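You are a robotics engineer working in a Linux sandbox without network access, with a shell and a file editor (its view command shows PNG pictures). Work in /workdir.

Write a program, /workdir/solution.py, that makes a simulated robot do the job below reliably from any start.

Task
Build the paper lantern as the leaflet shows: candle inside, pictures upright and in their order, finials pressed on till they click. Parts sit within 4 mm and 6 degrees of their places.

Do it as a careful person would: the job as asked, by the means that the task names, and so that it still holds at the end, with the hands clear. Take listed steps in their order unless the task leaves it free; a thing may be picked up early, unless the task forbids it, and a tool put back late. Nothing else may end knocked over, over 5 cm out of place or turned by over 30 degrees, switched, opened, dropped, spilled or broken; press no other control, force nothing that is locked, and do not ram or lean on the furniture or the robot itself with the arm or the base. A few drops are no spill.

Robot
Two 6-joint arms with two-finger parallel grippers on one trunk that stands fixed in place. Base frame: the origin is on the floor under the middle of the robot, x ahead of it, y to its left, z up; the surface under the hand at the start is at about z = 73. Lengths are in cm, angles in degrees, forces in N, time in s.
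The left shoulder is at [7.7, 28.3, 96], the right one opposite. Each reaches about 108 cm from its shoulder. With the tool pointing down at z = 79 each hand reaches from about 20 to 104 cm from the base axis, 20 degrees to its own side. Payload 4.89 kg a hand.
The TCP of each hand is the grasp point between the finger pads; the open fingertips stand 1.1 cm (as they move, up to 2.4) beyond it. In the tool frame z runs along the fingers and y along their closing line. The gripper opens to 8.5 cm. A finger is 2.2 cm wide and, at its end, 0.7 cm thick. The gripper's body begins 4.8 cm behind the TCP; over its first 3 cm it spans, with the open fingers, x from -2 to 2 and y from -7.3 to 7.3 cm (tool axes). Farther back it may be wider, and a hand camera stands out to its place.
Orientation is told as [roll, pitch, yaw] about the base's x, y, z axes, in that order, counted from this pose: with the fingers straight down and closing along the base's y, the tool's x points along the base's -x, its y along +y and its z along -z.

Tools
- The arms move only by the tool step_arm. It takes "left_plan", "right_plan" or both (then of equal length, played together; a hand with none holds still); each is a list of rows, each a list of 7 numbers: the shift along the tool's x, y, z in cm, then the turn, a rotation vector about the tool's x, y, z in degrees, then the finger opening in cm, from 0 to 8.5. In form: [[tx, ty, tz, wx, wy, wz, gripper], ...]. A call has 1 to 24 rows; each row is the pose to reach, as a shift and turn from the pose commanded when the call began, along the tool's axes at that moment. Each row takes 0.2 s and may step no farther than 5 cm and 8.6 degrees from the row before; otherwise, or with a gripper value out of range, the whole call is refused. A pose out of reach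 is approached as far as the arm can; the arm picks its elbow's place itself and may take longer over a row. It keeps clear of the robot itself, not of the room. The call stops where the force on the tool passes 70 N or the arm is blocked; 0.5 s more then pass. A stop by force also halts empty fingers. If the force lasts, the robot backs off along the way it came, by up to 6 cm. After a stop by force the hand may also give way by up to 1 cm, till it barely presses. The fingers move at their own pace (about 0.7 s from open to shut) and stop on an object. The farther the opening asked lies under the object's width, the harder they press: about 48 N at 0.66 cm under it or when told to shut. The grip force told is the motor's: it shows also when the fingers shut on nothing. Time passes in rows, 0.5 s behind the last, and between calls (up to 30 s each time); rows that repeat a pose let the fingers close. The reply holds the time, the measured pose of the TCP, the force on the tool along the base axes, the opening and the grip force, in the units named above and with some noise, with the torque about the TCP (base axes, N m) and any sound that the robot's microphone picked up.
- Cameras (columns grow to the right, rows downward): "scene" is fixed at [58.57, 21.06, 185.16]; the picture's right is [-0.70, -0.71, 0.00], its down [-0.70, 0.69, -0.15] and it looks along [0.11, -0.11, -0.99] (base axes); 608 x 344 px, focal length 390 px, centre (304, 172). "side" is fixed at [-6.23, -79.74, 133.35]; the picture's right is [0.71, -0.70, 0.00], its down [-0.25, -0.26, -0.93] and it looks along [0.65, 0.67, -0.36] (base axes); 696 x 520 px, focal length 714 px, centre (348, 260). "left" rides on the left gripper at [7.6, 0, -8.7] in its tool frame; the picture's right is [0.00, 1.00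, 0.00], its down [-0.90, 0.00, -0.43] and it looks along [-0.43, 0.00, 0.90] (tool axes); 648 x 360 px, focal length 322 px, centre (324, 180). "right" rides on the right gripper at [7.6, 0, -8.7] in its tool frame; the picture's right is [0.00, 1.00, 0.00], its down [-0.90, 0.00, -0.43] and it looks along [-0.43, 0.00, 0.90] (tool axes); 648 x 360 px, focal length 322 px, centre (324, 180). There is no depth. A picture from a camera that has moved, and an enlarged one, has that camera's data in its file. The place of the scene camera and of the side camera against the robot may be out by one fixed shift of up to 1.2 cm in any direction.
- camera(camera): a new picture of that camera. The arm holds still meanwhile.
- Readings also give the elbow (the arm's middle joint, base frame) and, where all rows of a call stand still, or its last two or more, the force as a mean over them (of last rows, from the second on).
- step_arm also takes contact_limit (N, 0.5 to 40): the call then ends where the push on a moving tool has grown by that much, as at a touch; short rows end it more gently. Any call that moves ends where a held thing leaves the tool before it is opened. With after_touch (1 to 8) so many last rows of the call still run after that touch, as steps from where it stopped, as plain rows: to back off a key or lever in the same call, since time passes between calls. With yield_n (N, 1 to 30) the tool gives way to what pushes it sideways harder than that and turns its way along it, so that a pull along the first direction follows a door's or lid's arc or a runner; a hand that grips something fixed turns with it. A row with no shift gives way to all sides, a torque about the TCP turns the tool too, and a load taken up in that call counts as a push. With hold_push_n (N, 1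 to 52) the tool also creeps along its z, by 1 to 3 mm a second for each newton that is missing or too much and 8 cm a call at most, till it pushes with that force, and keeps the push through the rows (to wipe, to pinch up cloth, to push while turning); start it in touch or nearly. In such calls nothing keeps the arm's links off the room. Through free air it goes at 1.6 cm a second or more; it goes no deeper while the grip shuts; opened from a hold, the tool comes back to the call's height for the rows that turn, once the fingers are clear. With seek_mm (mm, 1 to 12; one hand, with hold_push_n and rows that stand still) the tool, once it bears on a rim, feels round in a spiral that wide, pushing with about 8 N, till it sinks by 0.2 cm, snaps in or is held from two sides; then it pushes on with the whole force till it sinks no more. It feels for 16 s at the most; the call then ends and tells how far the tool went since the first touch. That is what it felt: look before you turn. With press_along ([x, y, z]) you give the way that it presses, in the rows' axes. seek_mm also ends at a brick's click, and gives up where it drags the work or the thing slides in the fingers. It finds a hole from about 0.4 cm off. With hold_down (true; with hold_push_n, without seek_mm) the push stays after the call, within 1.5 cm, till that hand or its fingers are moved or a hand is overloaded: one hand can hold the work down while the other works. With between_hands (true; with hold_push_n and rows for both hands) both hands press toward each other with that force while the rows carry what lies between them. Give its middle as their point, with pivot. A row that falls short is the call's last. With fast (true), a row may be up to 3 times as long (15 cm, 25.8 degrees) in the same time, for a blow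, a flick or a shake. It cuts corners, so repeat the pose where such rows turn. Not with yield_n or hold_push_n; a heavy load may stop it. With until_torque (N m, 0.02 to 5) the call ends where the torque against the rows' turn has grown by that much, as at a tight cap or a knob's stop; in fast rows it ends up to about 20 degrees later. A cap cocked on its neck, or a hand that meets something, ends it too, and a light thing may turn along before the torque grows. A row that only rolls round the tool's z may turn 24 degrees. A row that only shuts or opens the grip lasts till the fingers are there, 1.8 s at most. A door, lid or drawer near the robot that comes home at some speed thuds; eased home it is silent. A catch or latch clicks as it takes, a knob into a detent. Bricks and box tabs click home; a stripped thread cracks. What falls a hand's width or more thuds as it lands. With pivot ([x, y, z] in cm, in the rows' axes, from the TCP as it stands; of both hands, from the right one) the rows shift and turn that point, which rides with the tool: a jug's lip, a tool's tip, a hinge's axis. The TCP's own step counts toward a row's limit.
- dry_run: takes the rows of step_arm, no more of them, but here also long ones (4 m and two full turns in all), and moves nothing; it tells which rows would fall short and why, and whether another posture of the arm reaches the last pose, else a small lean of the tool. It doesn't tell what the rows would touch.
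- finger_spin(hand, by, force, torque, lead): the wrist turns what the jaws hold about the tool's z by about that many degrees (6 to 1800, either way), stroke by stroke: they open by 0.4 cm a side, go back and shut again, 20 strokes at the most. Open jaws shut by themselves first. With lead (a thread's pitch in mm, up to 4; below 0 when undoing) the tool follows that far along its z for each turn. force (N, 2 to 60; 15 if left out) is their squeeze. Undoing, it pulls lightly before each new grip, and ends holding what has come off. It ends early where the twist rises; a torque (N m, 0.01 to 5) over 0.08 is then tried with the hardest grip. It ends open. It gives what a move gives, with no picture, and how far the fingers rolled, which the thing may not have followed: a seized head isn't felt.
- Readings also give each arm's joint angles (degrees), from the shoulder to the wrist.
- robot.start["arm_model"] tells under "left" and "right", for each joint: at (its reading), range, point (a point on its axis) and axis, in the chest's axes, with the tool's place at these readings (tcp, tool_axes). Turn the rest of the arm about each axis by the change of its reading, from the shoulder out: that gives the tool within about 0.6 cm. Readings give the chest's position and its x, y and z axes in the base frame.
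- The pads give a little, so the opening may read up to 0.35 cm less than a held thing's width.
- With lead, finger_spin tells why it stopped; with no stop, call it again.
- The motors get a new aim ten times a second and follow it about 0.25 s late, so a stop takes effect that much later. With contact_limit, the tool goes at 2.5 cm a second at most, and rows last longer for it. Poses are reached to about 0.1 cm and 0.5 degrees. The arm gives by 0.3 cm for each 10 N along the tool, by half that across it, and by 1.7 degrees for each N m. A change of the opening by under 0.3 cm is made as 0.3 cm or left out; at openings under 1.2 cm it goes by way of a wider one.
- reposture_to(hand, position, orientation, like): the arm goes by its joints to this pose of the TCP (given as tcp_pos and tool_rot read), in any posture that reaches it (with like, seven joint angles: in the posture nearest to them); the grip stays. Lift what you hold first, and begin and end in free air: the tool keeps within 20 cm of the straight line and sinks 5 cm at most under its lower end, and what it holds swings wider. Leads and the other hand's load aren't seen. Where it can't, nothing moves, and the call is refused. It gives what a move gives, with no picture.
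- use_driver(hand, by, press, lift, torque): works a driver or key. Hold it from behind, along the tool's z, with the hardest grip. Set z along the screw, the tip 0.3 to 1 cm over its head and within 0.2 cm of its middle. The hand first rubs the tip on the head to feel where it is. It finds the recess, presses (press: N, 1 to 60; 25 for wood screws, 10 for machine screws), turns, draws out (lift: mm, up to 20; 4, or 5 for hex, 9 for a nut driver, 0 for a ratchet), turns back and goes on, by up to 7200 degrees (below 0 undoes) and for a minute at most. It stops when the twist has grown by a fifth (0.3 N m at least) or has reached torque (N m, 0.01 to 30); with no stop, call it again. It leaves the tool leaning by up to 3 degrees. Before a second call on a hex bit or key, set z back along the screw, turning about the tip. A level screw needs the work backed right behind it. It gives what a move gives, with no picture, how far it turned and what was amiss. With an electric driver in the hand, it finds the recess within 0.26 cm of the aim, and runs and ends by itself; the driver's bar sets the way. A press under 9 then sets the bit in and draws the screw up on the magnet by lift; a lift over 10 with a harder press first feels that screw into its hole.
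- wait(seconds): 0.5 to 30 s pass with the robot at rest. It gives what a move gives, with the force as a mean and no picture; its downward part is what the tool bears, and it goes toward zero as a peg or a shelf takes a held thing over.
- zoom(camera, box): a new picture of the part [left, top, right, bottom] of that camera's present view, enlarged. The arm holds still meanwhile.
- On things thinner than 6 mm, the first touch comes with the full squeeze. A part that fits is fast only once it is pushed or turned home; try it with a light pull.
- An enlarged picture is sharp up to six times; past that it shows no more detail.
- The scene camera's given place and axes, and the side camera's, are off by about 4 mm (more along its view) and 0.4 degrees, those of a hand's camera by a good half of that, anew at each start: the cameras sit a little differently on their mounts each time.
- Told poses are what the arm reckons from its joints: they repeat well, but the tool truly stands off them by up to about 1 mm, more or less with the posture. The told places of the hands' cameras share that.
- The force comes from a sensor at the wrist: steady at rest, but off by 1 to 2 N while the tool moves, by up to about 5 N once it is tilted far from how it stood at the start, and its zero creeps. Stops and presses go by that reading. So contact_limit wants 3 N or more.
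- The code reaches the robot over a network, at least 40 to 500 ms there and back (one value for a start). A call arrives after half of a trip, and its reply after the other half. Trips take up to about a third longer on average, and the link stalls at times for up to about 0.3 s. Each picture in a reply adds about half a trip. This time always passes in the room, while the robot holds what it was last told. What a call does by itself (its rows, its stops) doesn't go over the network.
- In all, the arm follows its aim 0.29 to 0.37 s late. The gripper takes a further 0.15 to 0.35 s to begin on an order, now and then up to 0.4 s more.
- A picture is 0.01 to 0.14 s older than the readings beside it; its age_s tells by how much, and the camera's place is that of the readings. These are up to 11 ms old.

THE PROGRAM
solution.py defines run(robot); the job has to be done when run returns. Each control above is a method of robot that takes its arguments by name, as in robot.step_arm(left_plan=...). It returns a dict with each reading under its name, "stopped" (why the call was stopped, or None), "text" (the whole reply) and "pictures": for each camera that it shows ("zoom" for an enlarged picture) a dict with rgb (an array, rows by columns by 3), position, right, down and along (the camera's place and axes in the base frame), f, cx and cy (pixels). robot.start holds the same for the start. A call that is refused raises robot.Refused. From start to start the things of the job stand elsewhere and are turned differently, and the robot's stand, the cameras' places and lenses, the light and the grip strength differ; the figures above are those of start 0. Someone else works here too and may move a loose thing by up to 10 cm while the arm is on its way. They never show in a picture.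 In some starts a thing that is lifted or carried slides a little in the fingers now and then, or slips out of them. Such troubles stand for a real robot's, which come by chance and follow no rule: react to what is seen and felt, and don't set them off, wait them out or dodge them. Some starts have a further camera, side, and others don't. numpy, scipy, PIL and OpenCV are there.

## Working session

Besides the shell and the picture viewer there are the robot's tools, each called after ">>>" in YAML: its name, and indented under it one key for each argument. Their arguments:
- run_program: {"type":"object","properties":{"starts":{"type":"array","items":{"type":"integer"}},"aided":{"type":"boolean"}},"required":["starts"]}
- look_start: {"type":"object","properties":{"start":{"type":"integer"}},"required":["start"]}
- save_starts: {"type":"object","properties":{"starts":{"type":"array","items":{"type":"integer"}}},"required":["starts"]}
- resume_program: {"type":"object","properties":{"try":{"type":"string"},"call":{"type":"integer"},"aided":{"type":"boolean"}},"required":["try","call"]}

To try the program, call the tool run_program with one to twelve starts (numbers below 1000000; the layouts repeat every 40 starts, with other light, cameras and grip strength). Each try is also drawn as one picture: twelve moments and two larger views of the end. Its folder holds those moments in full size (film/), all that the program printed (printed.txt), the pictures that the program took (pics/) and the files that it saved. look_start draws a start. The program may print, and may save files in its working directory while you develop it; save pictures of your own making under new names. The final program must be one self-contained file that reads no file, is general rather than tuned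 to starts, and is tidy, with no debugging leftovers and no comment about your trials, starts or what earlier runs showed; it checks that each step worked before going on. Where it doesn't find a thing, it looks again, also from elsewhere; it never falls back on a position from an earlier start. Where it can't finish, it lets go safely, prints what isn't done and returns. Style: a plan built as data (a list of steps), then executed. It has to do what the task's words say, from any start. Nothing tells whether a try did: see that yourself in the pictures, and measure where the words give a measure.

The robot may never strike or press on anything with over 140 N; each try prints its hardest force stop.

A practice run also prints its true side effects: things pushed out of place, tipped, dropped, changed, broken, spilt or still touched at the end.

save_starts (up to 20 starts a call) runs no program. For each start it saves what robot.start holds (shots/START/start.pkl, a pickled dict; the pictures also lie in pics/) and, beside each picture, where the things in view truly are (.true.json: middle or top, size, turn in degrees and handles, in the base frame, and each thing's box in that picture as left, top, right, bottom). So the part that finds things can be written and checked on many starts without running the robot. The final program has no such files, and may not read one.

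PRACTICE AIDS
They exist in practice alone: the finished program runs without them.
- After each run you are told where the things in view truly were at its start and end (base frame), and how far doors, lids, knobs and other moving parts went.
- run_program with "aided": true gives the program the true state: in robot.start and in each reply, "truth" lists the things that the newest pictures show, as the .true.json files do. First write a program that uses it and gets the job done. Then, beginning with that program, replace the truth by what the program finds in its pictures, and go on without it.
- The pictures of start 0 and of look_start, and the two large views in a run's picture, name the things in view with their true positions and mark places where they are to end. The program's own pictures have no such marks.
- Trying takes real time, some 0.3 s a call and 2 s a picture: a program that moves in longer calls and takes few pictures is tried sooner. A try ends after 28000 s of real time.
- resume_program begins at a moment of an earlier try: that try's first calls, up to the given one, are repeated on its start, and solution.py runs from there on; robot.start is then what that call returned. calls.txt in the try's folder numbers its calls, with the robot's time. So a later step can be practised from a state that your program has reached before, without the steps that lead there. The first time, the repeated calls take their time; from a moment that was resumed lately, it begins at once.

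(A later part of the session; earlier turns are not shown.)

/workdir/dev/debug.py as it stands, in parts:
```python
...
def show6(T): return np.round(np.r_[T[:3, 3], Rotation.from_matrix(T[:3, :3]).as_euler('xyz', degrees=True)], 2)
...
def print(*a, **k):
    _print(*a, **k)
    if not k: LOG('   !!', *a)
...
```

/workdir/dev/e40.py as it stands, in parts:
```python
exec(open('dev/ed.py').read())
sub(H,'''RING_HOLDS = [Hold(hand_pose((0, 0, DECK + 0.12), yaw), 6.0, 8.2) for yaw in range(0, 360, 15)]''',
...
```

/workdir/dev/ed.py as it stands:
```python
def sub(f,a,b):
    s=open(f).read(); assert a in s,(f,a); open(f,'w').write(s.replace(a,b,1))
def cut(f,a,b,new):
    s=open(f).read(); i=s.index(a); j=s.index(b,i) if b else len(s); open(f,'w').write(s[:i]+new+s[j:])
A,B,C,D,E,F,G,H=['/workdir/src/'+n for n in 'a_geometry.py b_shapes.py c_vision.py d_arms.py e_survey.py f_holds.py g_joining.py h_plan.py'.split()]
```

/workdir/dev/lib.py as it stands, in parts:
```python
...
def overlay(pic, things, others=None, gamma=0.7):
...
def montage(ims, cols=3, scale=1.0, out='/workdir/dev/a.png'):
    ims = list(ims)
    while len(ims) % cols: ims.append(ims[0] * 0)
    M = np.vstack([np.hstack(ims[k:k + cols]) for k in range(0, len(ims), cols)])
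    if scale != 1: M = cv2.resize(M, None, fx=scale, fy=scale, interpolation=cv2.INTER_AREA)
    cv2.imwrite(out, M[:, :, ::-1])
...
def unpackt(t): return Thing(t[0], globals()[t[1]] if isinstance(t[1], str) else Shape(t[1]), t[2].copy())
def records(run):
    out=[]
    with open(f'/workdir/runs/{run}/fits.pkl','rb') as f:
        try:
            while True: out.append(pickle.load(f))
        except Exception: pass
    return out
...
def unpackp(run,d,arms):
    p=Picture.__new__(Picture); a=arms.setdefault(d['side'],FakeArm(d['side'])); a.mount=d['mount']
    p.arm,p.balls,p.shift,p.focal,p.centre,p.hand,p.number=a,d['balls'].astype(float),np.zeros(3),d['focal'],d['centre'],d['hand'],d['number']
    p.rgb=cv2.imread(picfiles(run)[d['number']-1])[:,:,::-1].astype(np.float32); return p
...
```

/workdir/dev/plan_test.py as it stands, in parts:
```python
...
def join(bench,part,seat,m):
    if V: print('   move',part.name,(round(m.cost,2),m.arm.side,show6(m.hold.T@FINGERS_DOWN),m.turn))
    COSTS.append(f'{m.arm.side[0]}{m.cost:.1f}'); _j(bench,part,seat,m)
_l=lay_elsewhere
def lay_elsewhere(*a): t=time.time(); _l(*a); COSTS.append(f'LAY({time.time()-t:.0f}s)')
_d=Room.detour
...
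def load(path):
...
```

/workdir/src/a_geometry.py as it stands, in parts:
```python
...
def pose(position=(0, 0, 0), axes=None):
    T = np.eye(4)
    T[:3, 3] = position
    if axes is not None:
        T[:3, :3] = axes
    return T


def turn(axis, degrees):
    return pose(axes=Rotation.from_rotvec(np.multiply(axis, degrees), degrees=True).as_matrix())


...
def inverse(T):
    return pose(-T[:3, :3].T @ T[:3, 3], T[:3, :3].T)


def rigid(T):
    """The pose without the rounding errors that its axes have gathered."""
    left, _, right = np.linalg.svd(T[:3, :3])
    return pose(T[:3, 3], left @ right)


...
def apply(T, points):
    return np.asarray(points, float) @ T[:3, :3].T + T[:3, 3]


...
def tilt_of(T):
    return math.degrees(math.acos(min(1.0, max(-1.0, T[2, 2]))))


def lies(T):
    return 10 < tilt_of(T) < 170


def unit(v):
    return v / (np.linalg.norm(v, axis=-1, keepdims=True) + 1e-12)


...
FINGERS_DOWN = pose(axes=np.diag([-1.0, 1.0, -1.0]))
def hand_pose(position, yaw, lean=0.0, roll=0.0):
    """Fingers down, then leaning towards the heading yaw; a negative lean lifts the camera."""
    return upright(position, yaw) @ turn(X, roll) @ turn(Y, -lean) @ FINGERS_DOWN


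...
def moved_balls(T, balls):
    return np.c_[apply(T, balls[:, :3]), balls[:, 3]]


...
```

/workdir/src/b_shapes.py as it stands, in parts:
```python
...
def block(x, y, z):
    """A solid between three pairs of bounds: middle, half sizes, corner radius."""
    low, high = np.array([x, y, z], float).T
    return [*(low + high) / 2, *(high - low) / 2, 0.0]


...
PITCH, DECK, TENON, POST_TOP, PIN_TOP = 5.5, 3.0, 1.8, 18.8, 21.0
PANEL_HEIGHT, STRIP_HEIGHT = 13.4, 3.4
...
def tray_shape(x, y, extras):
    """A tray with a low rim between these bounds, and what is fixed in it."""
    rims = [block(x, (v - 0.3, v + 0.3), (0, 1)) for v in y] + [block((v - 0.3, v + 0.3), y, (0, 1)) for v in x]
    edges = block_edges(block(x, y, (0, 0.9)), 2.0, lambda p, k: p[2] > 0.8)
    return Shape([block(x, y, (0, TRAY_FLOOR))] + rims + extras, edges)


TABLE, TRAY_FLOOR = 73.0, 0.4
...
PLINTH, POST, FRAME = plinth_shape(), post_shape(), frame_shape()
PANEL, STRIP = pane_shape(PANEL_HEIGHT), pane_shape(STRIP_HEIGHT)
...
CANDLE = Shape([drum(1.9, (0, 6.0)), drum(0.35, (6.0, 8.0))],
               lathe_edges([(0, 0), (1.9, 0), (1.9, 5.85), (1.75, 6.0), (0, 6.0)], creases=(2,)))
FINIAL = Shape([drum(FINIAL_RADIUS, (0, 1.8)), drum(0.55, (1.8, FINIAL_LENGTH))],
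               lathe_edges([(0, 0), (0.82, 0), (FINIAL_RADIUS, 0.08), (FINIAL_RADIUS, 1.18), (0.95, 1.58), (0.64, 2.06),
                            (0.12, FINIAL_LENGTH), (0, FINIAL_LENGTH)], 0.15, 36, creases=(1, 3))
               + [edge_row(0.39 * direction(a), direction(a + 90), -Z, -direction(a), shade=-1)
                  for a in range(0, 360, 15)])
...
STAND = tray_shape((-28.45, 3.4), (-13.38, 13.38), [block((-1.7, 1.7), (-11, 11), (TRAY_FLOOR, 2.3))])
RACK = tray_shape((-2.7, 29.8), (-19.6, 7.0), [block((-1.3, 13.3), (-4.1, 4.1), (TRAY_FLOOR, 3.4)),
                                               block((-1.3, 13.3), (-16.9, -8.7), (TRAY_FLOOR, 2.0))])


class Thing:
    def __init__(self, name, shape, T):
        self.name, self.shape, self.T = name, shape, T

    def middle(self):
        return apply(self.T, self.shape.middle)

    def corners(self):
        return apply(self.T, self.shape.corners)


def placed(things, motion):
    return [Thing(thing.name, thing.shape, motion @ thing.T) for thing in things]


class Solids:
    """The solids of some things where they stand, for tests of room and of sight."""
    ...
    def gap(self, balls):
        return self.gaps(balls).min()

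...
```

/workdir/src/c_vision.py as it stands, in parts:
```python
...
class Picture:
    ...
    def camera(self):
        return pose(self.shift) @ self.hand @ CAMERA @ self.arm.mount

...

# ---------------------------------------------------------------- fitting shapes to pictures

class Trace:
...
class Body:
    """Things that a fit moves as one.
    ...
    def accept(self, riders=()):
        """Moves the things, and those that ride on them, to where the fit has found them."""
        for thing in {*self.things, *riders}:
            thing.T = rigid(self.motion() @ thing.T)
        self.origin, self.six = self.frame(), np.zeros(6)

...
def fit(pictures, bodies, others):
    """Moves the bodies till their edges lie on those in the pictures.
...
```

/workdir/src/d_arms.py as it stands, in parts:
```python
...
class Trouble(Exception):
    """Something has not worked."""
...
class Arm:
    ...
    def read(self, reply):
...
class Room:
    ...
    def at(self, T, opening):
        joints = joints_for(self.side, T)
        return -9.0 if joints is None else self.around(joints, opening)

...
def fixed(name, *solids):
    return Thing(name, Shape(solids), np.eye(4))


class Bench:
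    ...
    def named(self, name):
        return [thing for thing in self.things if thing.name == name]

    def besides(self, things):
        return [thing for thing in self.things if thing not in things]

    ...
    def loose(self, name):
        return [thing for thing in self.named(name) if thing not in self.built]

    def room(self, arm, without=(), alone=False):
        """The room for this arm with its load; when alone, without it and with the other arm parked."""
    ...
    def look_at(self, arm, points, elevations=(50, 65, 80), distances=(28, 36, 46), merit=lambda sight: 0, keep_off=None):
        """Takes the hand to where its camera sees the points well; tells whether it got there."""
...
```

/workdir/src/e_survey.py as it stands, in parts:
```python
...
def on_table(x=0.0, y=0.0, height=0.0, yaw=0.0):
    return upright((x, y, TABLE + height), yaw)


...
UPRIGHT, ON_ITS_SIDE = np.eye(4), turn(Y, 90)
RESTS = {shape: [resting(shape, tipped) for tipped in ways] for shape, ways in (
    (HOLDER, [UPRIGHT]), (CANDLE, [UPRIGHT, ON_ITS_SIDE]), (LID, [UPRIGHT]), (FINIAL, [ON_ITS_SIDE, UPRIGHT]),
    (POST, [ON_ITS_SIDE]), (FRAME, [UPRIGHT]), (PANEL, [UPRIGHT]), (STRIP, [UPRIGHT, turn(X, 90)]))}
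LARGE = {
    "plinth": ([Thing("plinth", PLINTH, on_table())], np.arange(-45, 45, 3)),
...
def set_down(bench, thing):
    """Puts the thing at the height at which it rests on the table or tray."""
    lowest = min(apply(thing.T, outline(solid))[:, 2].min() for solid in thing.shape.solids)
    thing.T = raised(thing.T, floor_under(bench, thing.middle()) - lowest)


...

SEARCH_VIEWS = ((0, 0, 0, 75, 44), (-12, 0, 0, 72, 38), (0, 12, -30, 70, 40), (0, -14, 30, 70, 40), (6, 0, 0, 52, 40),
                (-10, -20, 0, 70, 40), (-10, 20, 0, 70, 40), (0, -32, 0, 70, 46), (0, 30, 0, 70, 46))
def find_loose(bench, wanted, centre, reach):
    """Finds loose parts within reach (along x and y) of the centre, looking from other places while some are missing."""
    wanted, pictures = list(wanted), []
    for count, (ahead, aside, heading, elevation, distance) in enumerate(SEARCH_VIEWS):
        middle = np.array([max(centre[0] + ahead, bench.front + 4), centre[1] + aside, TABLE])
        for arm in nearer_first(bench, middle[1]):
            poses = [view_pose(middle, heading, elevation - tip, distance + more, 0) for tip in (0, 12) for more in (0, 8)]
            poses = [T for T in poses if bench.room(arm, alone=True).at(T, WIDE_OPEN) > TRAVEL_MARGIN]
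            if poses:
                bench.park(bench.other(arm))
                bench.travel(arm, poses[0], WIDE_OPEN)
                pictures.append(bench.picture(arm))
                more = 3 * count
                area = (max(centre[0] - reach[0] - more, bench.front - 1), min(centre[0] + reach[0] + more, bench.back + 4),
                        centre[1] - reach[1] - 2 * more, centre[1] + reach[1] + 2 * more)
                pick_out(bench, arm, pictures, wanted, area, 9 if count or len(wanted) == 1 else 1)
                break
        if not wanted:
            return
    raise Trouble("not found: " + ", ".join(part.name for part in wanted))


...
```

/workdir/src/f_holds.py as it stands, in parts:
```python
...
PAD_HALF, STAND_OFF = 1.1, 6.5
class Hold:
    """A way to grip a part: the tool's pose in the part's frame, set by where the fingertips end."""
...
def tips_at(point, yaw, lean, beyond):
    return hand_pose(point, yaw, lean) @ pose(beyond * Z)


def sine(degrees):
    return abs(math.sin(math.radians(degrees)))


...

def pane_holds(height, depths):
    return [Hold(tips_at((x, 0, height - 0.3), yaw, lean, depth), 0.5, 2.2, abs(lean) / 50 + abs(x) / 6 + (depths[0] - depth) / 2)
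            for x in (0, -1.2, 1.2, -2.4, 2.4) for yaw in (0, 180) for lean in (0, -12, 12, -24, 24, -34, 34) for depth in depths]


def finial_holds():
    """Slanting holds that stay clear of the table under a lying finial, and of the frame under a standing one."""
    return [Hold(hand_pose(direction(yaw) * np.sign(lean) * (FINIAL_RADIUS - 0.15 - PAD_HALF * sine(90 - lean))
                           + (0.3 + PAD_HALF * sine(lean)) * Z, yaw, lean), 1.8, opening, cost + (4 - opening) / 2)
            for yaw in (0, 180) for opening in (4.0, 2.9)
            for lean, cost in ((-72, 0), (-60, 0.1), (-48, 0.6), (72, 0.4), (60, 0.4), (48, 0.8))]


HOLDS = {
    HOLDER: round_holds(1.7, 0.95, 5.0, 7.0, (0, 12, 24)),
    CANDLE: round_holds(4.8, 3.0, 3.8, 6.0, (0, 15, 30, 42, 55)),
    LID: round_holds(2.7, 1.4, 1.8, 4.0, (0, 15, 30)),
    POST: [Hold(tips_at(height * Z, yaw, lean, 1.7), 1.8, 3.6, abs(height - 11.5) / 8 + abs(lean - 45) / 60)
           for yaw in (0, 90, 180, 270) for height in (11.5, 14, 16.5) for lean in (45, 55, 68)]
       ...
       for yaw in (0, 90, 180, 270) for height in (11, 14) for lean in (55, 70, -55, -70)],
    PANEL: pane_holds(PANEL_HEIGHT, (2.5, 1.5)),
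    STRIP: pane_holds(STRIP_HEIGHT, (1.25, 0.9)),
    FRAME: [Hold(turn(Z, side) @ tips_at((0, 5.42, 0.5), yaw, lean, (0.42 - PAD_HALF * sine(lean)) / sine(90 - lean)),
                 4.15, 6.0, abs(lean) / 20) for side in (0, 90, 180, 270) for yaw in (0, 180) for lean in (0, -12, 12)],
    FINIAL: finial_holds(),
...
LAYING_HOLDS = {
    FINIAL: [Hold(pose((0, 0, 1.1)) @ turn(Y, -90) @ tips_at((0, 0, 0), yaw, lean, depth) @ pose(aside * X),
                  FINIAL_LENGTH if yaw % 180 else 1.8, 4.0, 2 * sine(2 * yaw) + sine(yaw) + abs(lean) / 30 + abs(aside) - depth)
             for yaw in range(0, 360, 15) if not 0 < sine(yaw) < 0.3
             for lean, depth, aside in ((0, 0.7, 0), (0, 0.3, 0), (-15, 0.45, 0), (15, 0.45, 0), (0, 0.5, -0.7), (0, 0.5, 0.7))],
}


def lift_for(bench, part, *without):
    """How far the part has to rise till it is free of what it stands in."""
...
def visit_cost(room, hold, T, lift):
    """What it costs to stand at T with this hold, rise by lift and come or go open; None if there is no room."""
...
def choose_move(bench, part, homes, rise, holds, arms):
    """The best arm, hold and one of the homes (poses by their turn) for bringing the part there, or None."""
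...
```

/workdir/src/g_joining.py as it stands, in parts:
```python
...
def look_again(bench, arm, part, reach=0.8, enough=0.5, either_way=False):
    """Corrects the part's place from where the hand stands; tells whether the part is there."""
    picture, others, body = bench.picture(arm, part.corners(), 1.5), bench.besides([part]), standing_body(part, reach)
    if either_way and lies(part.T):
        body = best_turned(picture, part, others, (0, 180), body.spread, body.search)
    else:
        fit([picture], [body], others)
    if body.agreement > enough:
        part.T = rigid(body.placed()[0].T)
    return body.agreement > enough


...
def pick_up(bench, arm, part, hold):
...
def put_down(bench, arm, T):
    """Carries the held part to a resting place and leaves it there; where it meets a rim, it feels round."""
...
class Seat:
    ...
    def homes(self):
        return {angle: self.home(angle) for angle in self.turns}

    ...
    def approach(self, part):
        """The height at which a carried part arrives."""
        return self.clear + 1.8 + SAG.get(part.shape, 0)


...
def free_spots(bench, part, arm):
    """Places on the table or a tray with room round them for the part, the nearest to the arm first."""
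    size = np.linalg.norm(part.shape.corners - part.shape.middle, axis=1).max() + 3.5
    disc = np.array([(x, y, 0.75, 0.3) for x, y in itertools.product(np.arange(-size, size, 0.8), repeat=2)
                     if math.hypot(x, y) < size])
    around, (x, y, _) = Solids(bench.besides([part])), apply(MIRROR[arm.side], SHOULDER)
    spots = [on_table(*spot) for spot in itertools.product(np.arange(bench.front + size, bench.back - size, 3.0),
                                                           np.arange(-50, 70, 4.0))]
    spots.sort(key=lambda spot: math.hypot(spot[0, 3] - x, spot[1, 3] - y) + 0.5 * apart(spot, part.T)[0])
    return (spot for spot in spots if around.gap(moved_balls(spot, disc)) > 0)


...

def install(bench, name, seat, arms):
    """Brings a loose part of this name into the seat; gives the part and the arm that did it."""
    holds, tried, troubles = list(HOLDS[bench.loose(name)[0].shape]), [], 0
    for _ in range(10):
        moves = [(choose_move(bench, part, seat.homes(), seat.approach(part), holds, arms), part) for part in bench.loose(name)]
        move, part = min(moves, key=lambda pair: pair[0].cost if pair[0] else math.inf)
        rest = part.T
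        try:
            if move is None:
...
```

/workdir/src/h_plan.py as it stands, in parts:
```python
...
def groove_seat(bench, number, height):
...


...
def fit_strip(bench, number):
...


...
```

View /workdir/dev/a.png

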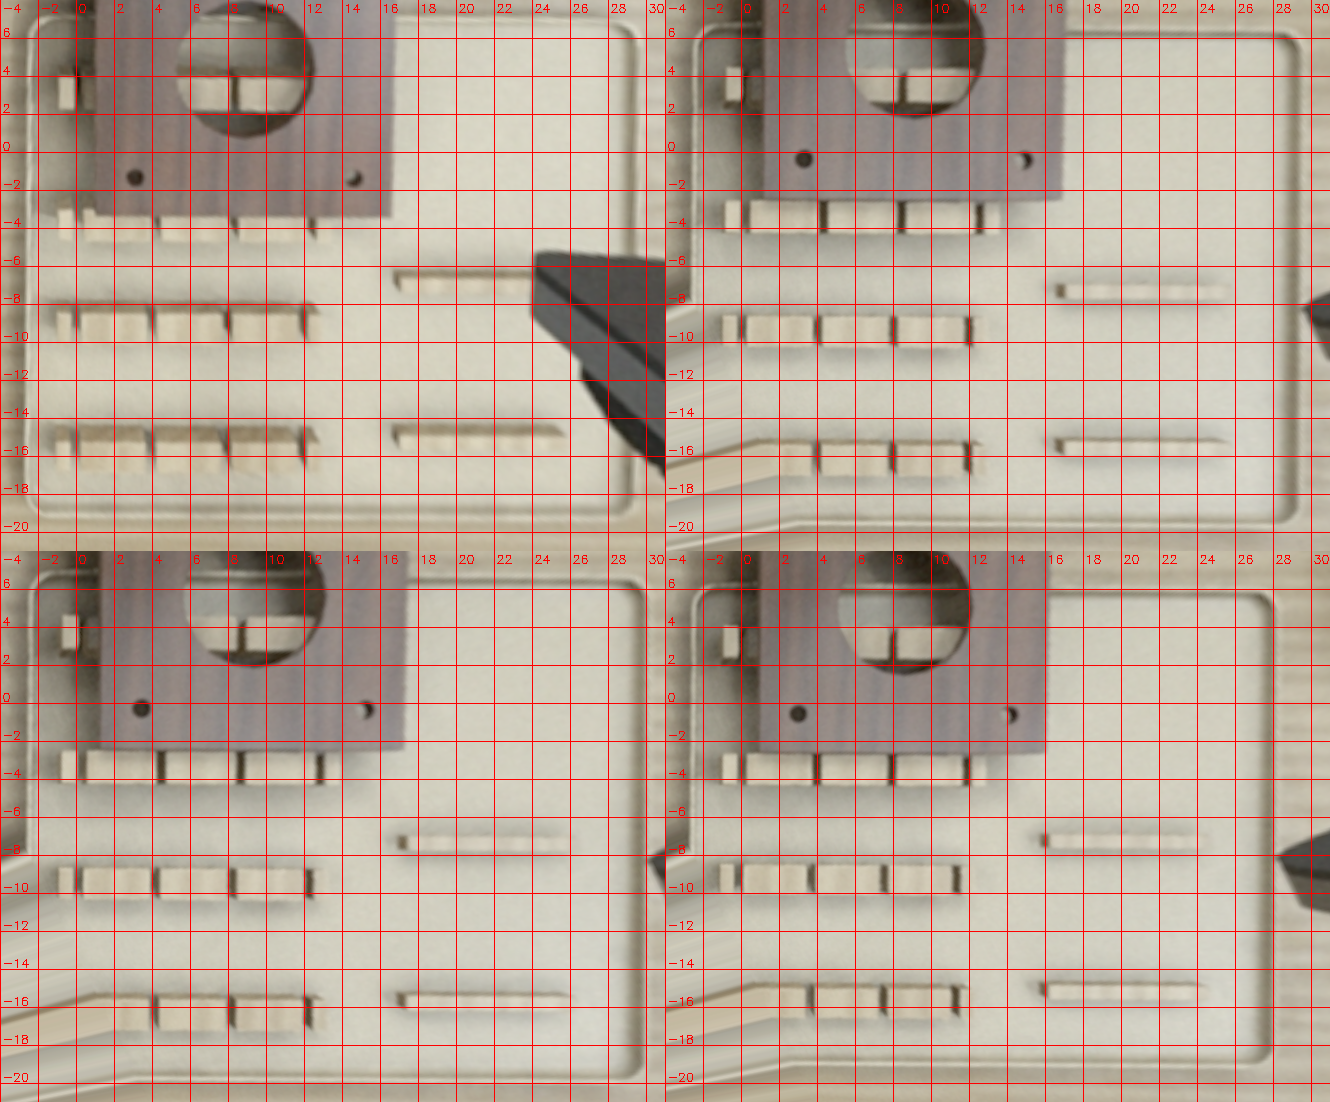

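```bash
cd /workdir; cat > dev/e41.py <<'E'
exec(open('dev/ed.py').read())
cut(B,'RACK = tray_shape(','\n\nclass Thing','''RACK = tray_shape((-2.7, 29.8), (-19.6, 7.0),
                  [block((-1.3, 13.3), (y - 0.9, y + 0.9), (TRAY_FLOOR, top))
                   for y, top in ((3.35, 3.4), (-3.35, 3.4), (-9.45, 2.0), (-16.15, 2.0))]
                  + [block((17.2, 26.0), (y - 0.45, y + 0.45), (TRAY_FLOOR, 1.4)) for y in (-7.4, -15.6)])
''')
sub(F,'STRIP: pane_holds(STRIP_HEIGHT, (1.25, 0.9)),','STRIP: pane_holds(STRIP_HEIGHT, (2.4, 1.25)),')
sub(F,'''(0.42 - PAD_HALF * sine(lean)) / sine(90 - lean)),
                 4.15, 6.0, abs(lean) / 20) for side in (0, 90, 180, 270) for yaw in (0, 180) for lean in (0, -12, 12)],''',
'''(depth - PAD_HALF * sine(lean)) / sine(90 - lean)),
                 4.15, 6.0, abs(lean) / 20 + 3 * (1.2 - depth))
            for side in (0, 90, 180, 270) for yaw in (0, 180) for lean in (0, -12, 12) for depth in (1.2, 0.4)],''')
sub(C,'''# ---------------------------------------------------------------- fitting shapes to pictures
''','''def pose_merits(views, rows, axes, places):
    """How well the edges match the views (picture, ridges) in each of many poses."""
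    match, shown = 0, 0.15 * len(rows) * len(views)
    for picture, ridges in views:
        into = inverse(picture.camera())
        R, origin = (into[:3, :3] @ axes).astype(np.float32), apply(into, places).astype(np.float32)
        (x, y, z), (dx, dy, dz) = np.moveaxis([R @ rows[:, :3].T + origin[..., None], R @ rows[:, 3:6].T], 2, 1)
        eye = -np.einsum("nji,nj->ni", R, origin)
        first, second = (eye @ face.T - (rows[:, :3] * face).sum(1) for face in (rows[:, 6:9], rows[:, 9:12]))
        u, v = x / np.maximum(z, 1), y / np.maximum(z, 1)
        du, dv = dx - u * dz, dy - v * dz
        length = np.hypot(du, dv) + np.float32(1e-3)
        weight = np.where(rows[:, 12] > 0, first * second < 0, np.maximum(first, second) > 0) * length
        u, v = (w * np.float32(picture.focal) + np.float32(centre - 0.5) for w, centre in zip((u, v), picture.centre))
        found = cv2.remap(ridges, u, v, cv2.INTER_NEAREST)
        match += (weight * (found[..., 0] * (du ** 2 - dv ** 2) + found[..., 1] * 2 * du * dv) / length ** 2).sum(1)
        shown += (weight * found[..., 2]).sum(1)
    return match / shown


def likely_poses(pictures, shape, known, rests, low, high, count=5):
    """Poses of any tilt, with the middle between low and high, in which the shape matches the pictures best."""
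    random, size = np.random.default_rng(len(pictures)), 240000
    rows = shape.edges[random.permutation(len(shape.edges))[:100]].astype(np.float32)
    rows[:, :3] -= shape.middle
    turns = (Rotation.from_rotvec(random.uniform(0, 2 * math.pi, (size, 1)) * Z)
             * Rotation.from_rotvec(random.normal(size=(size, 3)) * random.uniform(0, 0.8, (size, 1)) * (X + Y))
             * Rotation.from_matrix(np.array(rests)[random.integers(len(rests), size=size), :3, :3]))
    places = low + np.subtract(high, low) * random.uniform(size=(size, 3)) ** (1, 1, 2)
    ridges, reach = [picture.ridges(known) for picture in pictures], np.linalg.norm(rows[:, :3], axis=1).max()
    for blur, keep in ((5, 6000), (4, 3000), (3, 1500), (2, 700), (1.2, 300), (0.7, 150), (0.4, 150)):
        views = [(picture, np.dstack([cv2.GaussianBlur(field[..., :2], (0, 0), blur) - cv2.blur(field[..., :2], (31, 31)),
                                      cv2.GaussianBlur(field[..., 2], (0, 0), blur)])) for picture, field in zip(pictures, ridges)]
        merit = np.concatenate([pose_merits(views, rows, turns[k:k + 4000].as_matrix(), places[k:k + 4000])
                                for k in range(0, len(places), 4000)])
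        best = np.argsort(-merit)[:keep]
        turns, places, merit = turns[best], places[best], merit[best]
        for _ in range(12):
            steps = 0.12 * blur * random.normal(size=(keep, 6)) * random.uniform(size=(keep, 1))
            tried, moved = Rotation.from_rotvec(1.5 * steps[:, 3:] / reach) * turns, places + steps[:, :3]
            better = np.maximum(pose_merits(views, rows, tried.as_matrix(), moved) - merit, 0)
            turns[better > 0], places[better > 0], merit = tried[better > 0], moved[better > 0], merit + better
    found = []
    for k in np.argsort(-merit):
        if all(np.linalg.norm(places[k] - apply(T, shape.middle)) > 1 for T in found):
            found.append(pose(places[k], turns[k].as_matrix()) @ pose(-shape.middle))
    return found[:count]


# ---------------------------------------------------------------- fitting shapes to pictures
''')
E
python dev/e41.py; cat > dev/t34.py <<'E'
exec(open('/workdir/dev/lib.py').read())
import warnings; warnings.filterwarnings('ignore')
ims=[]
for run,shape,first,c in (('019_start102',FRAME,100,(74,-14)),('017_start44',FRAME,100,(73,0)),('018_start95',STRIP,100,(65,-18)),('018_start91',FRAME,100,(85,-42))):
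    recs=[x for x in records(run) if x.get('likely')=='sought' and x['pics'][-1]['number']>first]
    seen={}
    for r in recs: seen.setdefault(r['pics'][-1]['number'],r)
    recs=list(seen.values())[:4]
    if len(recs)<2: print(run,len(recs)); continue
    pics=[unpackp(run,r['pics'][-1],{}) for r in recs]; known=[unpackt(t) for t in recs[0]['known']]
    for t in known:
        if t.name=='rack': t.shape=RACK
    t=time.time(); out=likely_poses(pics[:3],shape,known,RESTS[shape],(c[0]-14,c[1]-14,73.2),(c[0]+14,c[1]+14,96))
    print(run,f'{time.time()-t:.0f}s')
    bodies=[]
    for T in out:
        th=Thing('x',shape,T); b=Body([th],pose(th.middle()),(1,1,1,6,6,6),(0.4,0.4,0.4,3,3,3)); fit(pics[:3],[b],known); bodies.append(b)
        print('  ',np.round(b.placed()[0].middle(),1),round(tilt_of(b.placed()[0].T)),round(b.agreement,2),b.in_view)
    b=max(bodies,key=lambda b:b.agreement)
    ims+=[overlay(p,b.placed(),Solids(known)) for p in pics[:2]]
montage(ims,2)
E
python dev/t34.py
```

```text
019_start102 5s
   [ 73.7 -21.   76.3] 2 0.88 329
   [ 73.7 -21.   76.4] 2 0.89 329
   [ 73.7 -21.   76.3] 1 0.87 330
   [ 82.8 -22.1  72.5] 64 0.37 87
   [ 85.6 -10.3  90.9] 45 0.39 175
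017_start44 5s
   [63.6 -9.5 76. ] 88 0.53 188
   [63.3 -8.  77.9] 88 0.46 281
   [63.6 -2.7 75.1] 88 0.57 267
   [64.7 -8.6 75.1] 93 0.46 218
   [ 64.5 -11.9  73.4] 91 0.54 293
018_start95 5s
   [60.7 -6.8 73. ] 98 0.57 198
   [ 60.7 -29.1  74. ] 83 0.67 195
   [ 60.9 -30.1  72.3] 96 0.65 247
   [ 60.8 -24.6  73.1] 97 0.62 195
   [ 60.7 -26.4  73.5] 98 0.6 198
018_start91 0
```

View /workdir/dev/a.png

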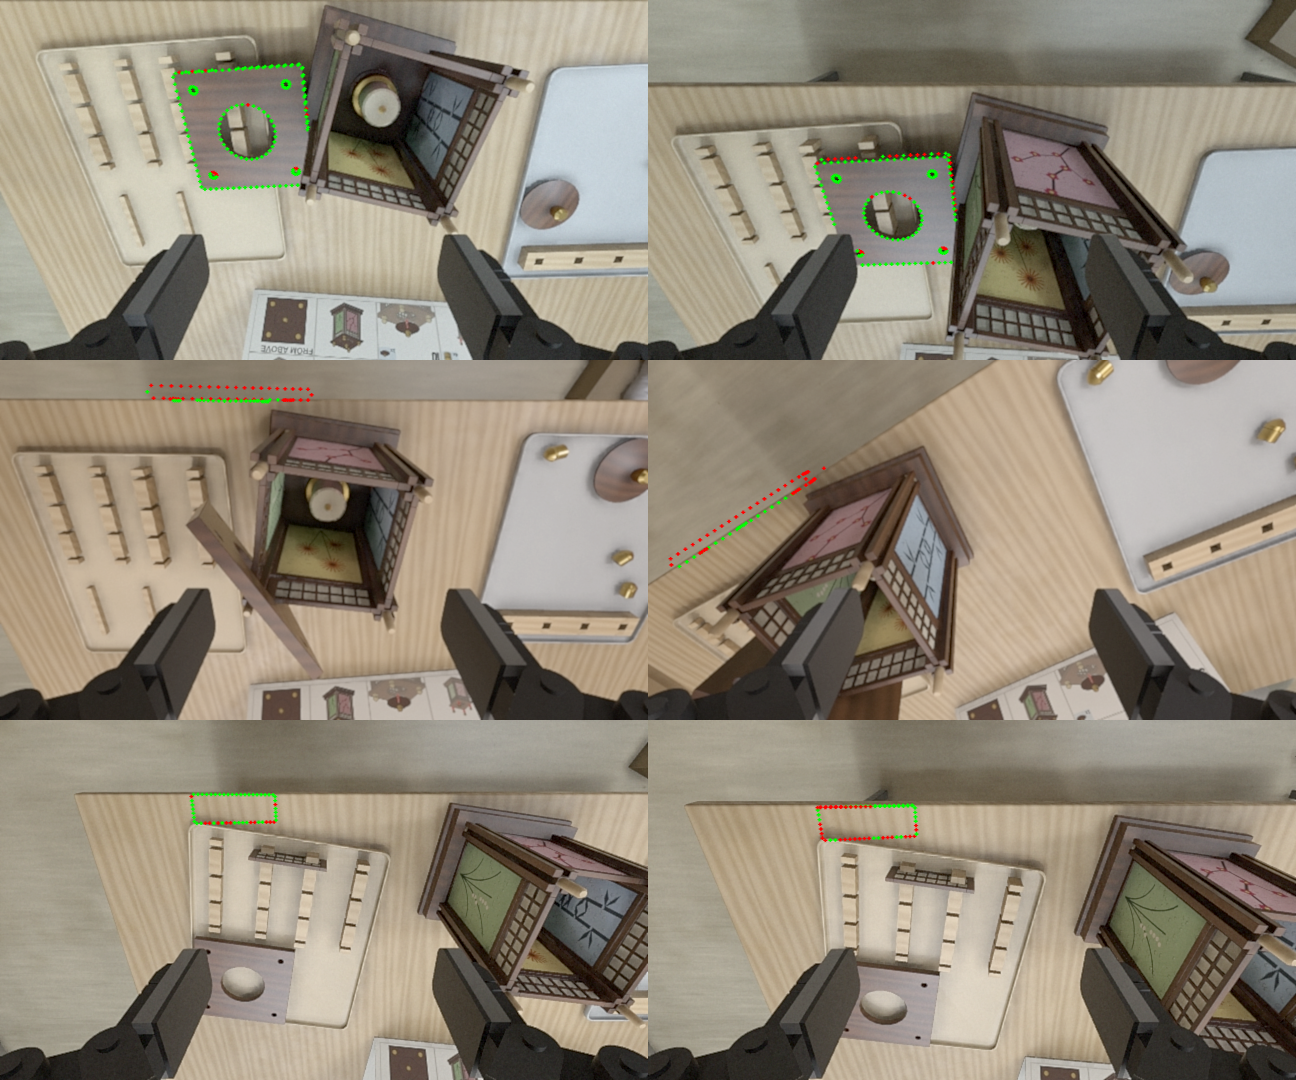

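```bash
cd /workdir; python - <<'E'
s=open('dev/t34.py').read()
s=s.replace("    t=time.time(); out","    fr=pickle.load(open(f'/workdir/runs/{run}/state1.pkl','rb'))['rest']['front']; edge=fixed('e',block((fr-2,fr+0.6),(c[1]-25,c[1]+25),(TABLE,TABLE+0.8)))\n    t=time.time(); out").replace("shape,known,RESTS","shape,known+[edge],RESTS").replace("(c[0]-14,c[1]-14,73.2)","(max(fr,c[0]-14),c[1]-14,73.2)").replace("[:3]","[:N]").replace("ims=[]","ims=[]; N=int(sys.argv[1])").replace("[:4]","[:6]")
open('dev/t34.py','w').write(s)
E
for n in 2 3 5; do python dev/t34.py $n; done
```

```text
019_start102 4s
   [ 73.7 -21.   76.3] 1 0.88 318
   [85.2 -8.8 91.7] 46 0.43 40
   [86.9 -9.6 89.6] 45 0.57 73
   [87.  -6.3 89.8] 45 0.56 62
   [85.5 -1.7 91.7] 45 0.51 44
017_start44 3s
   [ 69.5 -12.4  76.7] 101 0.41 83
   [84.6  4.9 91.5] 59 0.5 112
   [86.4  2.3 86.4] 59 0.62 113
   [81.5 -3.9 73.3] 64 0.52 56
   [84.7 10.1 95.3] 42 0.51 121
018_start95 3s
   [ 65.8 -22.4  74.9] 115 0.88 143
   [ 66.1 -22.4  74.2] 120 0.88 113
   [ 64.9 -22.2  78. ] 120 0.69 180
   [ 65.3 -21.9  76.5] 114 0.73 149
   [ 66.8 -22.5  74.8] 13 0.94 134
018_start91 0
019_start102 5s
   [ 73.7 -21.   76.4] 2 0.88 329
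   [ 73.7 -21.   76.4] 2 0.89 329
   [83.3 -4.9 93.6] 45 0.5 131
   [83.8 -9.8 92.7] 45 0.46 140
   [84.4 -3.9 92.6] 45 0.52 156
017_start44 5s
   [86.   3.2 72.5] 89 0.43 210
   [87.2 12.6 92.8] 42 0.55 141
   [69.3 -9.9 77.7] 103 0.4 178
   [84.5 10.5 95.3] 42 0.44 95
   [79.2 -2.2 79.9] 90 0.49 208
018_start95 5s
   [ 67.1 -22.6  75. ] 1 0.89 222
   [ 67.1 -22.6  74.9] 1 0.84 197
   [ 66.  -22.3  74.5] 59 0.66 195
   [ 80.1 -28.1  76.6] 124 0.5 207
   [ 79.3 -27.4  74.5] 142 0.44 151
018_start91 0
019_start102 9s
   [ 73.7 -21.   76.4] 2 0.84 663
   [ 73.7 -21.   76.4] 2 0.84 661
   [ 73.7 -21.   76.3] 2 0.85 664
   [ 72.9 -10.   76.4] 1 0.47 346
   [ 83.2 -22.6  74. ] 47 0.32 319
017_start44 9s
   [79.8  9.2 86.6] 72 0.39 308
   [81.4  2.5 94. ] 70 0.34 223
   [ 69.8 -11.3  74.6] 100 0.3 532
   [78.   7.6 89.1] 57 0.38 335
   [ 76.9 -14.8  74.2] 8 0.33 612
018_start95 8s
   [ 67.1 -22.5  75.1] 0 0.91 371
   [ 65.8 -22.4  74.9] 56 0.67 377
   [ 65.7 -22.4  75.3] 55 0.63 416
   [ 80.9 -29.5  75.3] 129 0.43 273
   [ 66.9 -22.5  74.2] 18 0.73 258
018_start91 0
```

```bash
cd /workdir; cat > dev/e42.py <<'E'
exec(open('dev/ed.py').read())
sub(E,'(STRIP, [UPRIGHT, turn(X, 90)]))}','\n    (STRIP, [UPRIGHT, turn(X, 90), turn(Y, 90), turn(Y, -90)]))}')
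sub(E,'(PANEL, [UPRIGHT]), \n','(PANEL, [UPRIGHT]),\n')
sub(E,'''SEARCH_VIEWS = (''','''def pick_out_tumbled(bench, arm, pictures, wanted, area):
    """Like pick_out, for parts that have come to rest on or against other things."""
    ys = (area[2] - 10, area[3] + 10)
    clutter = [fixed("table's edge", block((bench.front - 2, bench.front + 0.6), ys, (TABLE, TABLE + 0.8))),
               fixed("leaflet", block((bench.back - 2, bench.back + 9), ys, (TABLE, TABLE + 9)))]
    for part in list(wanted):
        guesses = [Thing(part.name, part.shape, T) for T in likely_poses(
            pictures[-4:], part.shape, bench.things + clutter, RESTS[part.shape],
            (area[0], area[2], TABLE), (area[1], area[3], TABLE + 23))]
        bodies = [Body([guess], pose(guess.middle()), (1, 1, 1, 6, 6, 6), (0.4, 0.4, 0.4, 3, 3, 3)) for guess in guesses]
        for body in bodies:
            fit(pictures[-4:], [body], bench.things)
        body, close_ups = max(bodies, key=lambda body: (body.agreement - 0.5) * body.in_view), []
        body.accept()
        guess = body.things[0]

        def novelty(sight):
            return -4 * max([sight @ unit(guess.middle() - picture.eye()) for picture in close_ups], default=0)

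        while body.agreement > 0.7 and len(close_ups) < 2 and bench.look_at(arm, guess.corners(), merit=novelty):
            close_ups.append(bench.picture(arm, guess.corners(), 2.0))
            fit(close_ups + pictures[-4:], [body], bench.things)
        if len(close_ups) == 2 and body.agreement > 0.72:
            part.T = rigid(body.placed()[0].T)
            if part.shape in (FRAME, STRIP) and part.T[2, 2] < 0:
                part.T = part.T @ pose(2 * part.shape.middle) @ turn(X, 180)
            bench.things.append(part)
            wanted.remove(part)


SEARCH_VIEWS = (''')
sub(E,'''9 if count or len(wanted) == 1 else 1)
''','''9 if count or len(wanted) == 1 else 1)
                if count and count % 2 == 0:
                    pick_out_tumbled(bench, arm, pictures, wanted, area)
''')
sub(F,'''(0, 0.5, -0.7), (0, 0.5, 0.7))],
''','''(0, 0.5, -0.7), (0, 0.5, 0.7))],
    STRIP: [Hold(pose(STRIP.middle) @ turn(X, face) @ hand_pose((x, 0, PAD_HALF * sine(lean) - 0.17), yaw, lean),
                 STRIP_HEIGHT, 5.2, abs(x) / 3 + abs(lean) / 60)
            for face in (90, -90) for yaw in (0, 180) for lean in (35, -35, 48, -48) for x in (0, -2, 2)],
''')
sub(G,'if either_way and lies(part.T):','if either_way and lies(part.T) and part.shape in (FINIAL, POST, CANDLE):')
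E
python dev/e42.py; cat > dev/mc2.py <<'E'
import sys; sys.argv=['x']
exec(open('/workdir/dev/plan_test.py').read())
rng=np.random.default_rng(1)
take_stock=lambda b:None
runs=sorted(glob.glob('/workdir/runs/019_start*'))
for it in range(24):
    k=15; path=runs[it%len(runs)]+f'/state{k}.pkl'; b,_=load(path)
    f=b.loose('strip')[0]; m0=f.middle()
    while True:
        w=rng.uniform(); m=(1-w)*m0+w*b.built[0].middle()+rng.normal(size=3)*7
        f.T=on_table(m[0],m[1],0,rng.uniform(0,360))@RESTS[STRIP][1]; set_down(b,f)
        if b.front+3<m[0]<b.back and Solids(b.besides([f])).gap(moved_balls(f.T,f.shape.balls*[1,1,1,0]+[0,0,0,0])+[0,0,.5,.3])>0: break
    T=f.T.copy(); COSTS.clear(); t=time.time()
    try: fit_strip(b,-3)
    except Trouble as e: COSTS.append(f'TROUBLE {e}')
    print(it,path.split('/')[-2],np.round(apply(T,STRIP.middle),1),' '.join(COSTS),f'{time.time()-t:.0f}s',flush=True)
E
python dev/plan_test.py -v runs/019_start102/state12.pkl | grep -v finial; timeout 500 python dev/mc2.py
```

```text
   move strip (np.float64(0.49), 'right', array([  0.  ,   0.  ,   3.09,   0.  ,   0.  , 180.  ]), 180)
lattice strip 1 2.8s 15 [ 70.56  -0.33  89.4    0.     0.   165.81]
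   move strip (np.float64(0.64), 'right', array([0.  , 0.  , 3.09, 0.  , 0.  , 0.  ]), 180)
lattice strip 2 2.6s 31 [74.54 -7.01 89.4   0.    0.   75.81]
   move strip (np.float64(0.47), 'right', array([  0.  ,   0.  ,   3.09,   0.  ,   0.  , 180.  ]), 0)
lattice strip 3 2.2s 48 [ 67.86 -10.99  89.4    0.     0.   165.81]
   move strip (np.float64(1.15), 'right', array([0.  , 0.  , 4.24, 0.  , 0.  , 0.  ]), 0)
lattice strip 4 1.8s 64 [63.88 -4.31 89.4   0.    0.   75.81]
   move frame (np.float64(0.86), 'right', array([0.  , 5.42, 1.51, 0.  , 0.  , 0.  ]), 0)
top frame 2.5s 79 [ 69.21  -5.66  93.     0.     0.   -14.19]
   move lid (np.float64(0.18), 'left', array([ -0.35,   0.  ,   4.  ,   0.  , -15.  ,   0.  ]), 345)
lid 1.7s 164 [ 69.21  -5.66  93.4    0.     0.   -29.19]
019_start102 [ 69.21  -5.66 -14.19] r0.5 r0.6 r0.5 r1.1 r0.9 l1.4 l1.7 l2.7 LAY(8s) l1.1 l0.2 371s cpu 27s
0 019_start100 [ 62.3 -17.3  73.2] TROUBLE there is no way to bring the strip to its seat 7s
1 019_start101 [ 89.6 -14.   73.6] LAY(14s) r1.7 17s
2 019_start102 [ 78.3 -48.6  73.2] TROUBLE there is no way to bring the strip to its seat 14s
3 019_start103 [83.1 -8.5 73.2] TROUBLE there is no way to bring the strip to its seat 8s
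4 019_start104 [ 78.4 -21.2  73.6] TROUBLE there is no way to bring the strip to its seat 20s
5 019_start106 [ 79.2 -23.   73.6] TROUBLE there is no way to bring the strip to its seat 61s
6 019_start108 [82.1 -7.1 73.2] TROUBLE there is no way to bring the strip to its seat 6s
7 019_start109 [ 70.6 -45.2  73.2] LAY(14s) r1.4 16s
8 019_start110 [87.6 -7.3 73.2] LAY(14s) r1.5 16s
9 019_start112 [89.5 -6.1 73.2] TROUBLE there is no way to bring the strip to its seat 4s
10 019_start97 [82.7 -1.6 73.2] LAY(14s) r1.7 17s
11 019_start98 [ 73.2 -23.9  73.6] TROUBLE there is no way to bring the strip to its seat 85s
12 019_start100 [ 85.6 -26.2  73.6] TROUBLE there is no way to bring the strip to its seat 6s
13 019_start101 [83.8 17.  73.2] TROUBLE there is no way to bring the strip to its seat 63s
14 019_start102 [83.8 -9.3 73.2] TROUBLE there is no way to bring the strip to its seat 13s
15 019_start103 [ 85.9 -24.6  73.6] TROUBLE there is no way to bring the strip to its seat 7s
16 019_start104 [ 77.5 -20.8  73.6] TROUBLE there is no way to bring the strip to its seat 18s
17 019_start106 [91.8  0.4 73.2] TROUBLE there is no way to bring the strip to its seat 62s
18 019_start108 [ 65.1 -17.5  73.2] TROUBLE there is no way to bring the strip to its seat 6s
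19 019_start109 [84.4 -9.7 73.2] TROUBLE there is no way to bring the strip to its seat 18s
20 019_start110 [ 75.7 -19.2  73.6] TROUBLE there is no way to bring the strip to its seat 16s
21 019_start112 [91.1 -2.8 73.2] TROUBLE there is no way to bring the strip to its seat 4s
```

```bash
cd /workdir; cat > dev/e43.py <<'E'
exec(open('dev/ed.py').read())
sub(F,'for lean in (35, -35, 48, -48) for x in (0, -2, 2)]','for lean in (0, 35, -35, 48, -48) for x in (0, -2.5, 2.5)]')
sub(G,'size = np.linalg.norm(part.shape.corners - part.shape.middle, axis=1).max() + 3.5','size = max(np.linalg.norm(part.shape.corners - part.shape.middle, axis=1).max() + 1.5, 5.2)')
sub(G,'np.arange(-50, 70, 4.0))]','np.arange(-66, 70, 4.0))]')
cut(G,'def lay_elsewhere(','def install(','''def stops_at(bench, part, spot, goals, rise, holds, arms):
    """The poses at the spot from which the part can be brought to one of the goals, the easiest first."""
    source, stops = part.T, []
    for rest, yaw in itertools.product(RESTS[part.shape], range(0, 360, 30)):
        part.T = spot @ turn(Z, yaw) @ rest
        set_down(bench, part)
        onward = choose_move(bench, part, goals, rise, holds, arms)
        if onward:
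            stops.append((onward.cost, part.T))
    part.T = source
    return [T for _, T in sorted(stops, key=lambda stop: stop[0])]


def lay_elsewhere(bench, part, seat, arms):
    """Lays a part that cannot go straight to its seat so that it is one move nearer to it."""
    take_stock(bench)
    holds = HOLDS[part.shape] + LAYING_HOLDS.get(part.shape, [])
    for spot in itertools.islice(free_spots(bench, part, arms[0]), 0, 24, 3):
        stops = stops_at(bench, part, spot, seat.homes(), seat.approach(part), HOLDS[part.shape], arms)
        for _ in range(2):
            for some in (stops[:3], stops[3:]):
                move = choose_move(bench, part, dict(enumerate(some)), 4, holds, arms)
                if move:
                    pick_up(bench, move.arm, part, move.hold)
                    return put_down(bench, move.arm, some[move.turn])
            stops = stops and stops_at(bench, part, spot, dict(enumerate(stops)), 4, holds, arms)
    raise Trouble(f"there is no way to bring the {part.name} to its seat")


''')
E
python dev/e43.py; cat > dev/t35.py <<'E'
import sys; sys.argv=['x']
exec(open('/workdir/dev/plan_test.py').read())
b,_=load('/workdir/runs/019_start102/state15.pkl')
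p=b.loose('strip')[0]; seat=groove_seat(b,-3,DECK+PANEL_HEIGHT); room=b.room(b.right,[p],alone=True)
print(show6(inverse(b.named('rack')[0].T)@p.T))
for h in HOLDS[STRIP][:4]+HOLDS[STRIP][14:16]:
    print(show6(h.T@FINGERS_DOWN),h.cost,visit_cost(room,h,p.T@h.T,4),[round(room.at(p.T@h.T,o),2) for o in (2.2,0.5)],[visit_cost(room,h,T@h.T,seat.approach(p)) for T in seat.homes().values()])
E
python dev/t35.py
```

```text
[ -0.  -12.8   0.4   0.    0.   90. ]
[0.   0.   3.09 0.   0.   0.  ] 0.0 0.2608110238987458 [np.float64(0.68), np.float64(0.67)] [np.float64(0.135077314367842), np.float64(0.31492268563215803)]
[0.   0.   4.24 0.   0.   0.  ] 0.575 0.2608110238987458 [np.float64(1.45), np.float64(1.45)] [np.float64(0.135077314367842), np.float64(0.31492268563215803)]
[-0.    0.    3.09  0.   12.    0.  ] 0.24 0.24942785225316502 [np.float64(0.58), np.float64(0.57)] [np.float64(0.12533419880865992), np.float64(0.3073192805457138)]
[ 0.24  0.    4.21  0.   12.    0.  ] 0.815 0.24884564843670356 [np.float64(1.37), np.float64(1.36)] [np.float64(0.12496319004361017), np.float64(0.30686270777708574)]
[  0.     0.     3.09   0.     0.   180.  ] 0.0 0.18918897610125426 [np.float64(0.68), np.float64(0.67)] [np.float64(0.31492268563215803), np.float64(0.13507731436784198)]
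[  0.     0.     4.24   0.     0.   180.  ] 0.575 0.18918897610125426 [np.float64(1.45), np.float64(1.45)] [np.float64(0.31492268563215803), np.float64(0.13507731436784198)]
```

```bash
cd /workdir; cat > dev/e44.py <<'E'
exec(open('dev/ed.py').read())
cut(F,'def pane_holds(','def finial_holds','''def pane_holds(height, kinds):
    """Holds on the faces from the top edge; a kind is a depth, an opening and a cost."""
    return [Hold(tips_at((x, 0, height - 0.3), yaw, lean, depth), 0.5, opening, cost + abs(lean) / 50 + abs(x) / 6)
            for x in (0, -1.2, 1.2, -2.4, 2.4) for yaw in (0, 180) for lean in (0, -12, 12, -24, 24, -34, 34)
            for depth, opening, cost in kinds]


''')
sub(F,'pane_holds(PANEL_HEIGHT, (2.5, 1.5))','pane_holds(PANEL_HEIGHT, [(2.5, 2.2, 0), (1.5, 2.2, 1.5)])')
sub(F,'pane_holds(STRIP_HEIGHT, (2.4, 1.25))','pane_holds(STRIP_HEIGHT, [(2.4, 2.2, 0), (2.2, 1.4, 0.3), (1.25, 2.2, 2.5)])')
E
python dev/e44.py; (timeout 560 python dev/mc2.py > dev/mc2.txt &); for r in 102 110 97 112; do python dev/plan_test.py -v runs/019_start$r/state8.pkl | grep -v finial | grep "move" | sed 's/np.float64//; s/array//; s/  */ /g' | awk '{printf "%s | ", $0} END{print ""}' | sed 's/move//g; s/, /,/g; s/ ,/,/g'; done; sleep 200; cat dev/mc2.txt
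```

```text
  bamboo panel ((0.49),'right',([ 0.,0.,12.99,0.,0.,180. ]),180) |   chrysanthemum panel ((0.57),'right',([ 0.,0.,12.99,0.,0.,0. ]),180) |   orchid panel ((0.44),'right',([ 0.,0.,12.99,0.,0.,180. ]),0) |   plum panel ((0.49),'right',([ 0.,0.,12.99,0.,0.,0. ]),0) |   strip ((0.49),'right',([ 0.,0.,3.09,0.,0.,180. ]),180) |   strip ((0.63),'right',([0.,0.,3.09,0.,0.,0. ]),180) |   strip ((0.47),'right',([ 0.,0.,3.09,0.,0.,180. ]),0) |   strip ((1.15),'right',([0.,0.,3.29,0.,0.,0. ]),0) |   frame ((0.86),'right',([0.,5.42,1.51,0.,0.,0. ]),0) |   lid ((0.18),'left',([ -0.35,0.,4.,0.,-15.,0. ]),345) | 
  bamboo panel ((0.95),'right',([ -0.02,0.,12.99,0.,-12.,180. ]),180) |   chrysanthemum panel ((0.8),'right',([ 0.02,0.,12.99,0.,-12.,0. ]),180) |   orchid panel ((0.5),'right',([ 0.,0.,12.99,0.,0.,0. ]),180) |   plum panel ((0.38),'right',([ 0.,0.,12.99,0.,0.,0. ]),0) |   strip ((0.71),'right',([ 0.,0.,3.09,0.,0.,180. ]),180) |   strip ((0.61),'right',([0.,0.,3.09,0.,0.,0. ]),180) |   strip ((0.6),'right',([ 0.,0.,3.09,0.,0.,180. ]),0) |   strip ((1.22),'right',([0.,0.,3.29,0.,0.,0. ]),0) |   frame ((0.68),'right',([0.,5.42,1.51,0.,0.,0. ]),0) |   lid ((0.19),'left',([ -0.35,0.,4.,0.,-15.,0. ]),0) | 
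  bamboo panel ((0.78),'right',([ -0.02,0.,12.99,0.,-12.,180. ]),180) |   chrysanthemum panel ((0.78),'right',([ 0.02,0.,12.99,0.,-12.,0. ]),180) |   orchid panel ((0.51),'right',([ 0.,0.,12.99,0.,0.,0. ]),180) |   plum panel ((0.46),'right',([ 0.,0.,12.99,0.,0.,0. ]),0) |   strip ((0.58),'right',([ 0.,0.,3.09,0.,0.,180. ]),180) |   strip ((0.63),'right',([0.,0.,3.09,0.,0.,0. ]),180) |   strip ((0.54),'right',([ 0.,0.,3.09,0.,0.,180. ]),0) |   strip ((1.03),'right',([0.,0.,3.29,0.,0.,0. ]),0) |   frame ((1.36),'right',([0.,5.42,1.51,0.,0.,0. ]),0) |   lid ((0.21),'left',([ -0.35,0.,4.,0.,-15.,0. ]),345) | 
  bamboo panel ((0.79),'right',([ -0.02,0.,12.99,0.,-12.,180. ]),180) |   chrysanthemum panel ((0.73),'right',([ 0.02,0.,12.99,0.,-12.,0. ]),180) |   orchid panel ((0.53),'right',([ 0.,0.,12.99,0.,0.,0. ]),180) |   plum panel ((0.41),'right',([ 0.,0.,12.99,0.,0.,0. ]),0) |   strip ((0.59),'right',([ 0.,0.,3.09,0.,0.,180. ]),180) |   strip ((0.59),'right',([0.,0.,3.09,0.,0.,0. ]),180) |   strip ((0.56),'right',([ 0.,0.,3.09,0.,0.,180. ]),0) |   strip ((1.29),'right',([0.,0.,3.29,0.,0.,0. ]),0) |   frame ((0.65),'right',([0.,5.42,1.51,0.,0.,0. ]),0) |   lid ((0.2),'left',([ -0.35,0.,4.,0.,-15.,0. ]),0) | 
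0 019_start100 [ 62.3 -17.3  73.2] LAY(15s) r1.3 16s
1 019_start101 [ 89.6 -14.   73.6] LAY(16s) r1.7 18s
2 019_start102 [ 78.3 -48.6  73.2] LAY(15s) r1.2 DETOUR(5,2s) 19s
3 019_start103 [83.1 -8.5 73.2] LAY(16s) r1.6 17s
```

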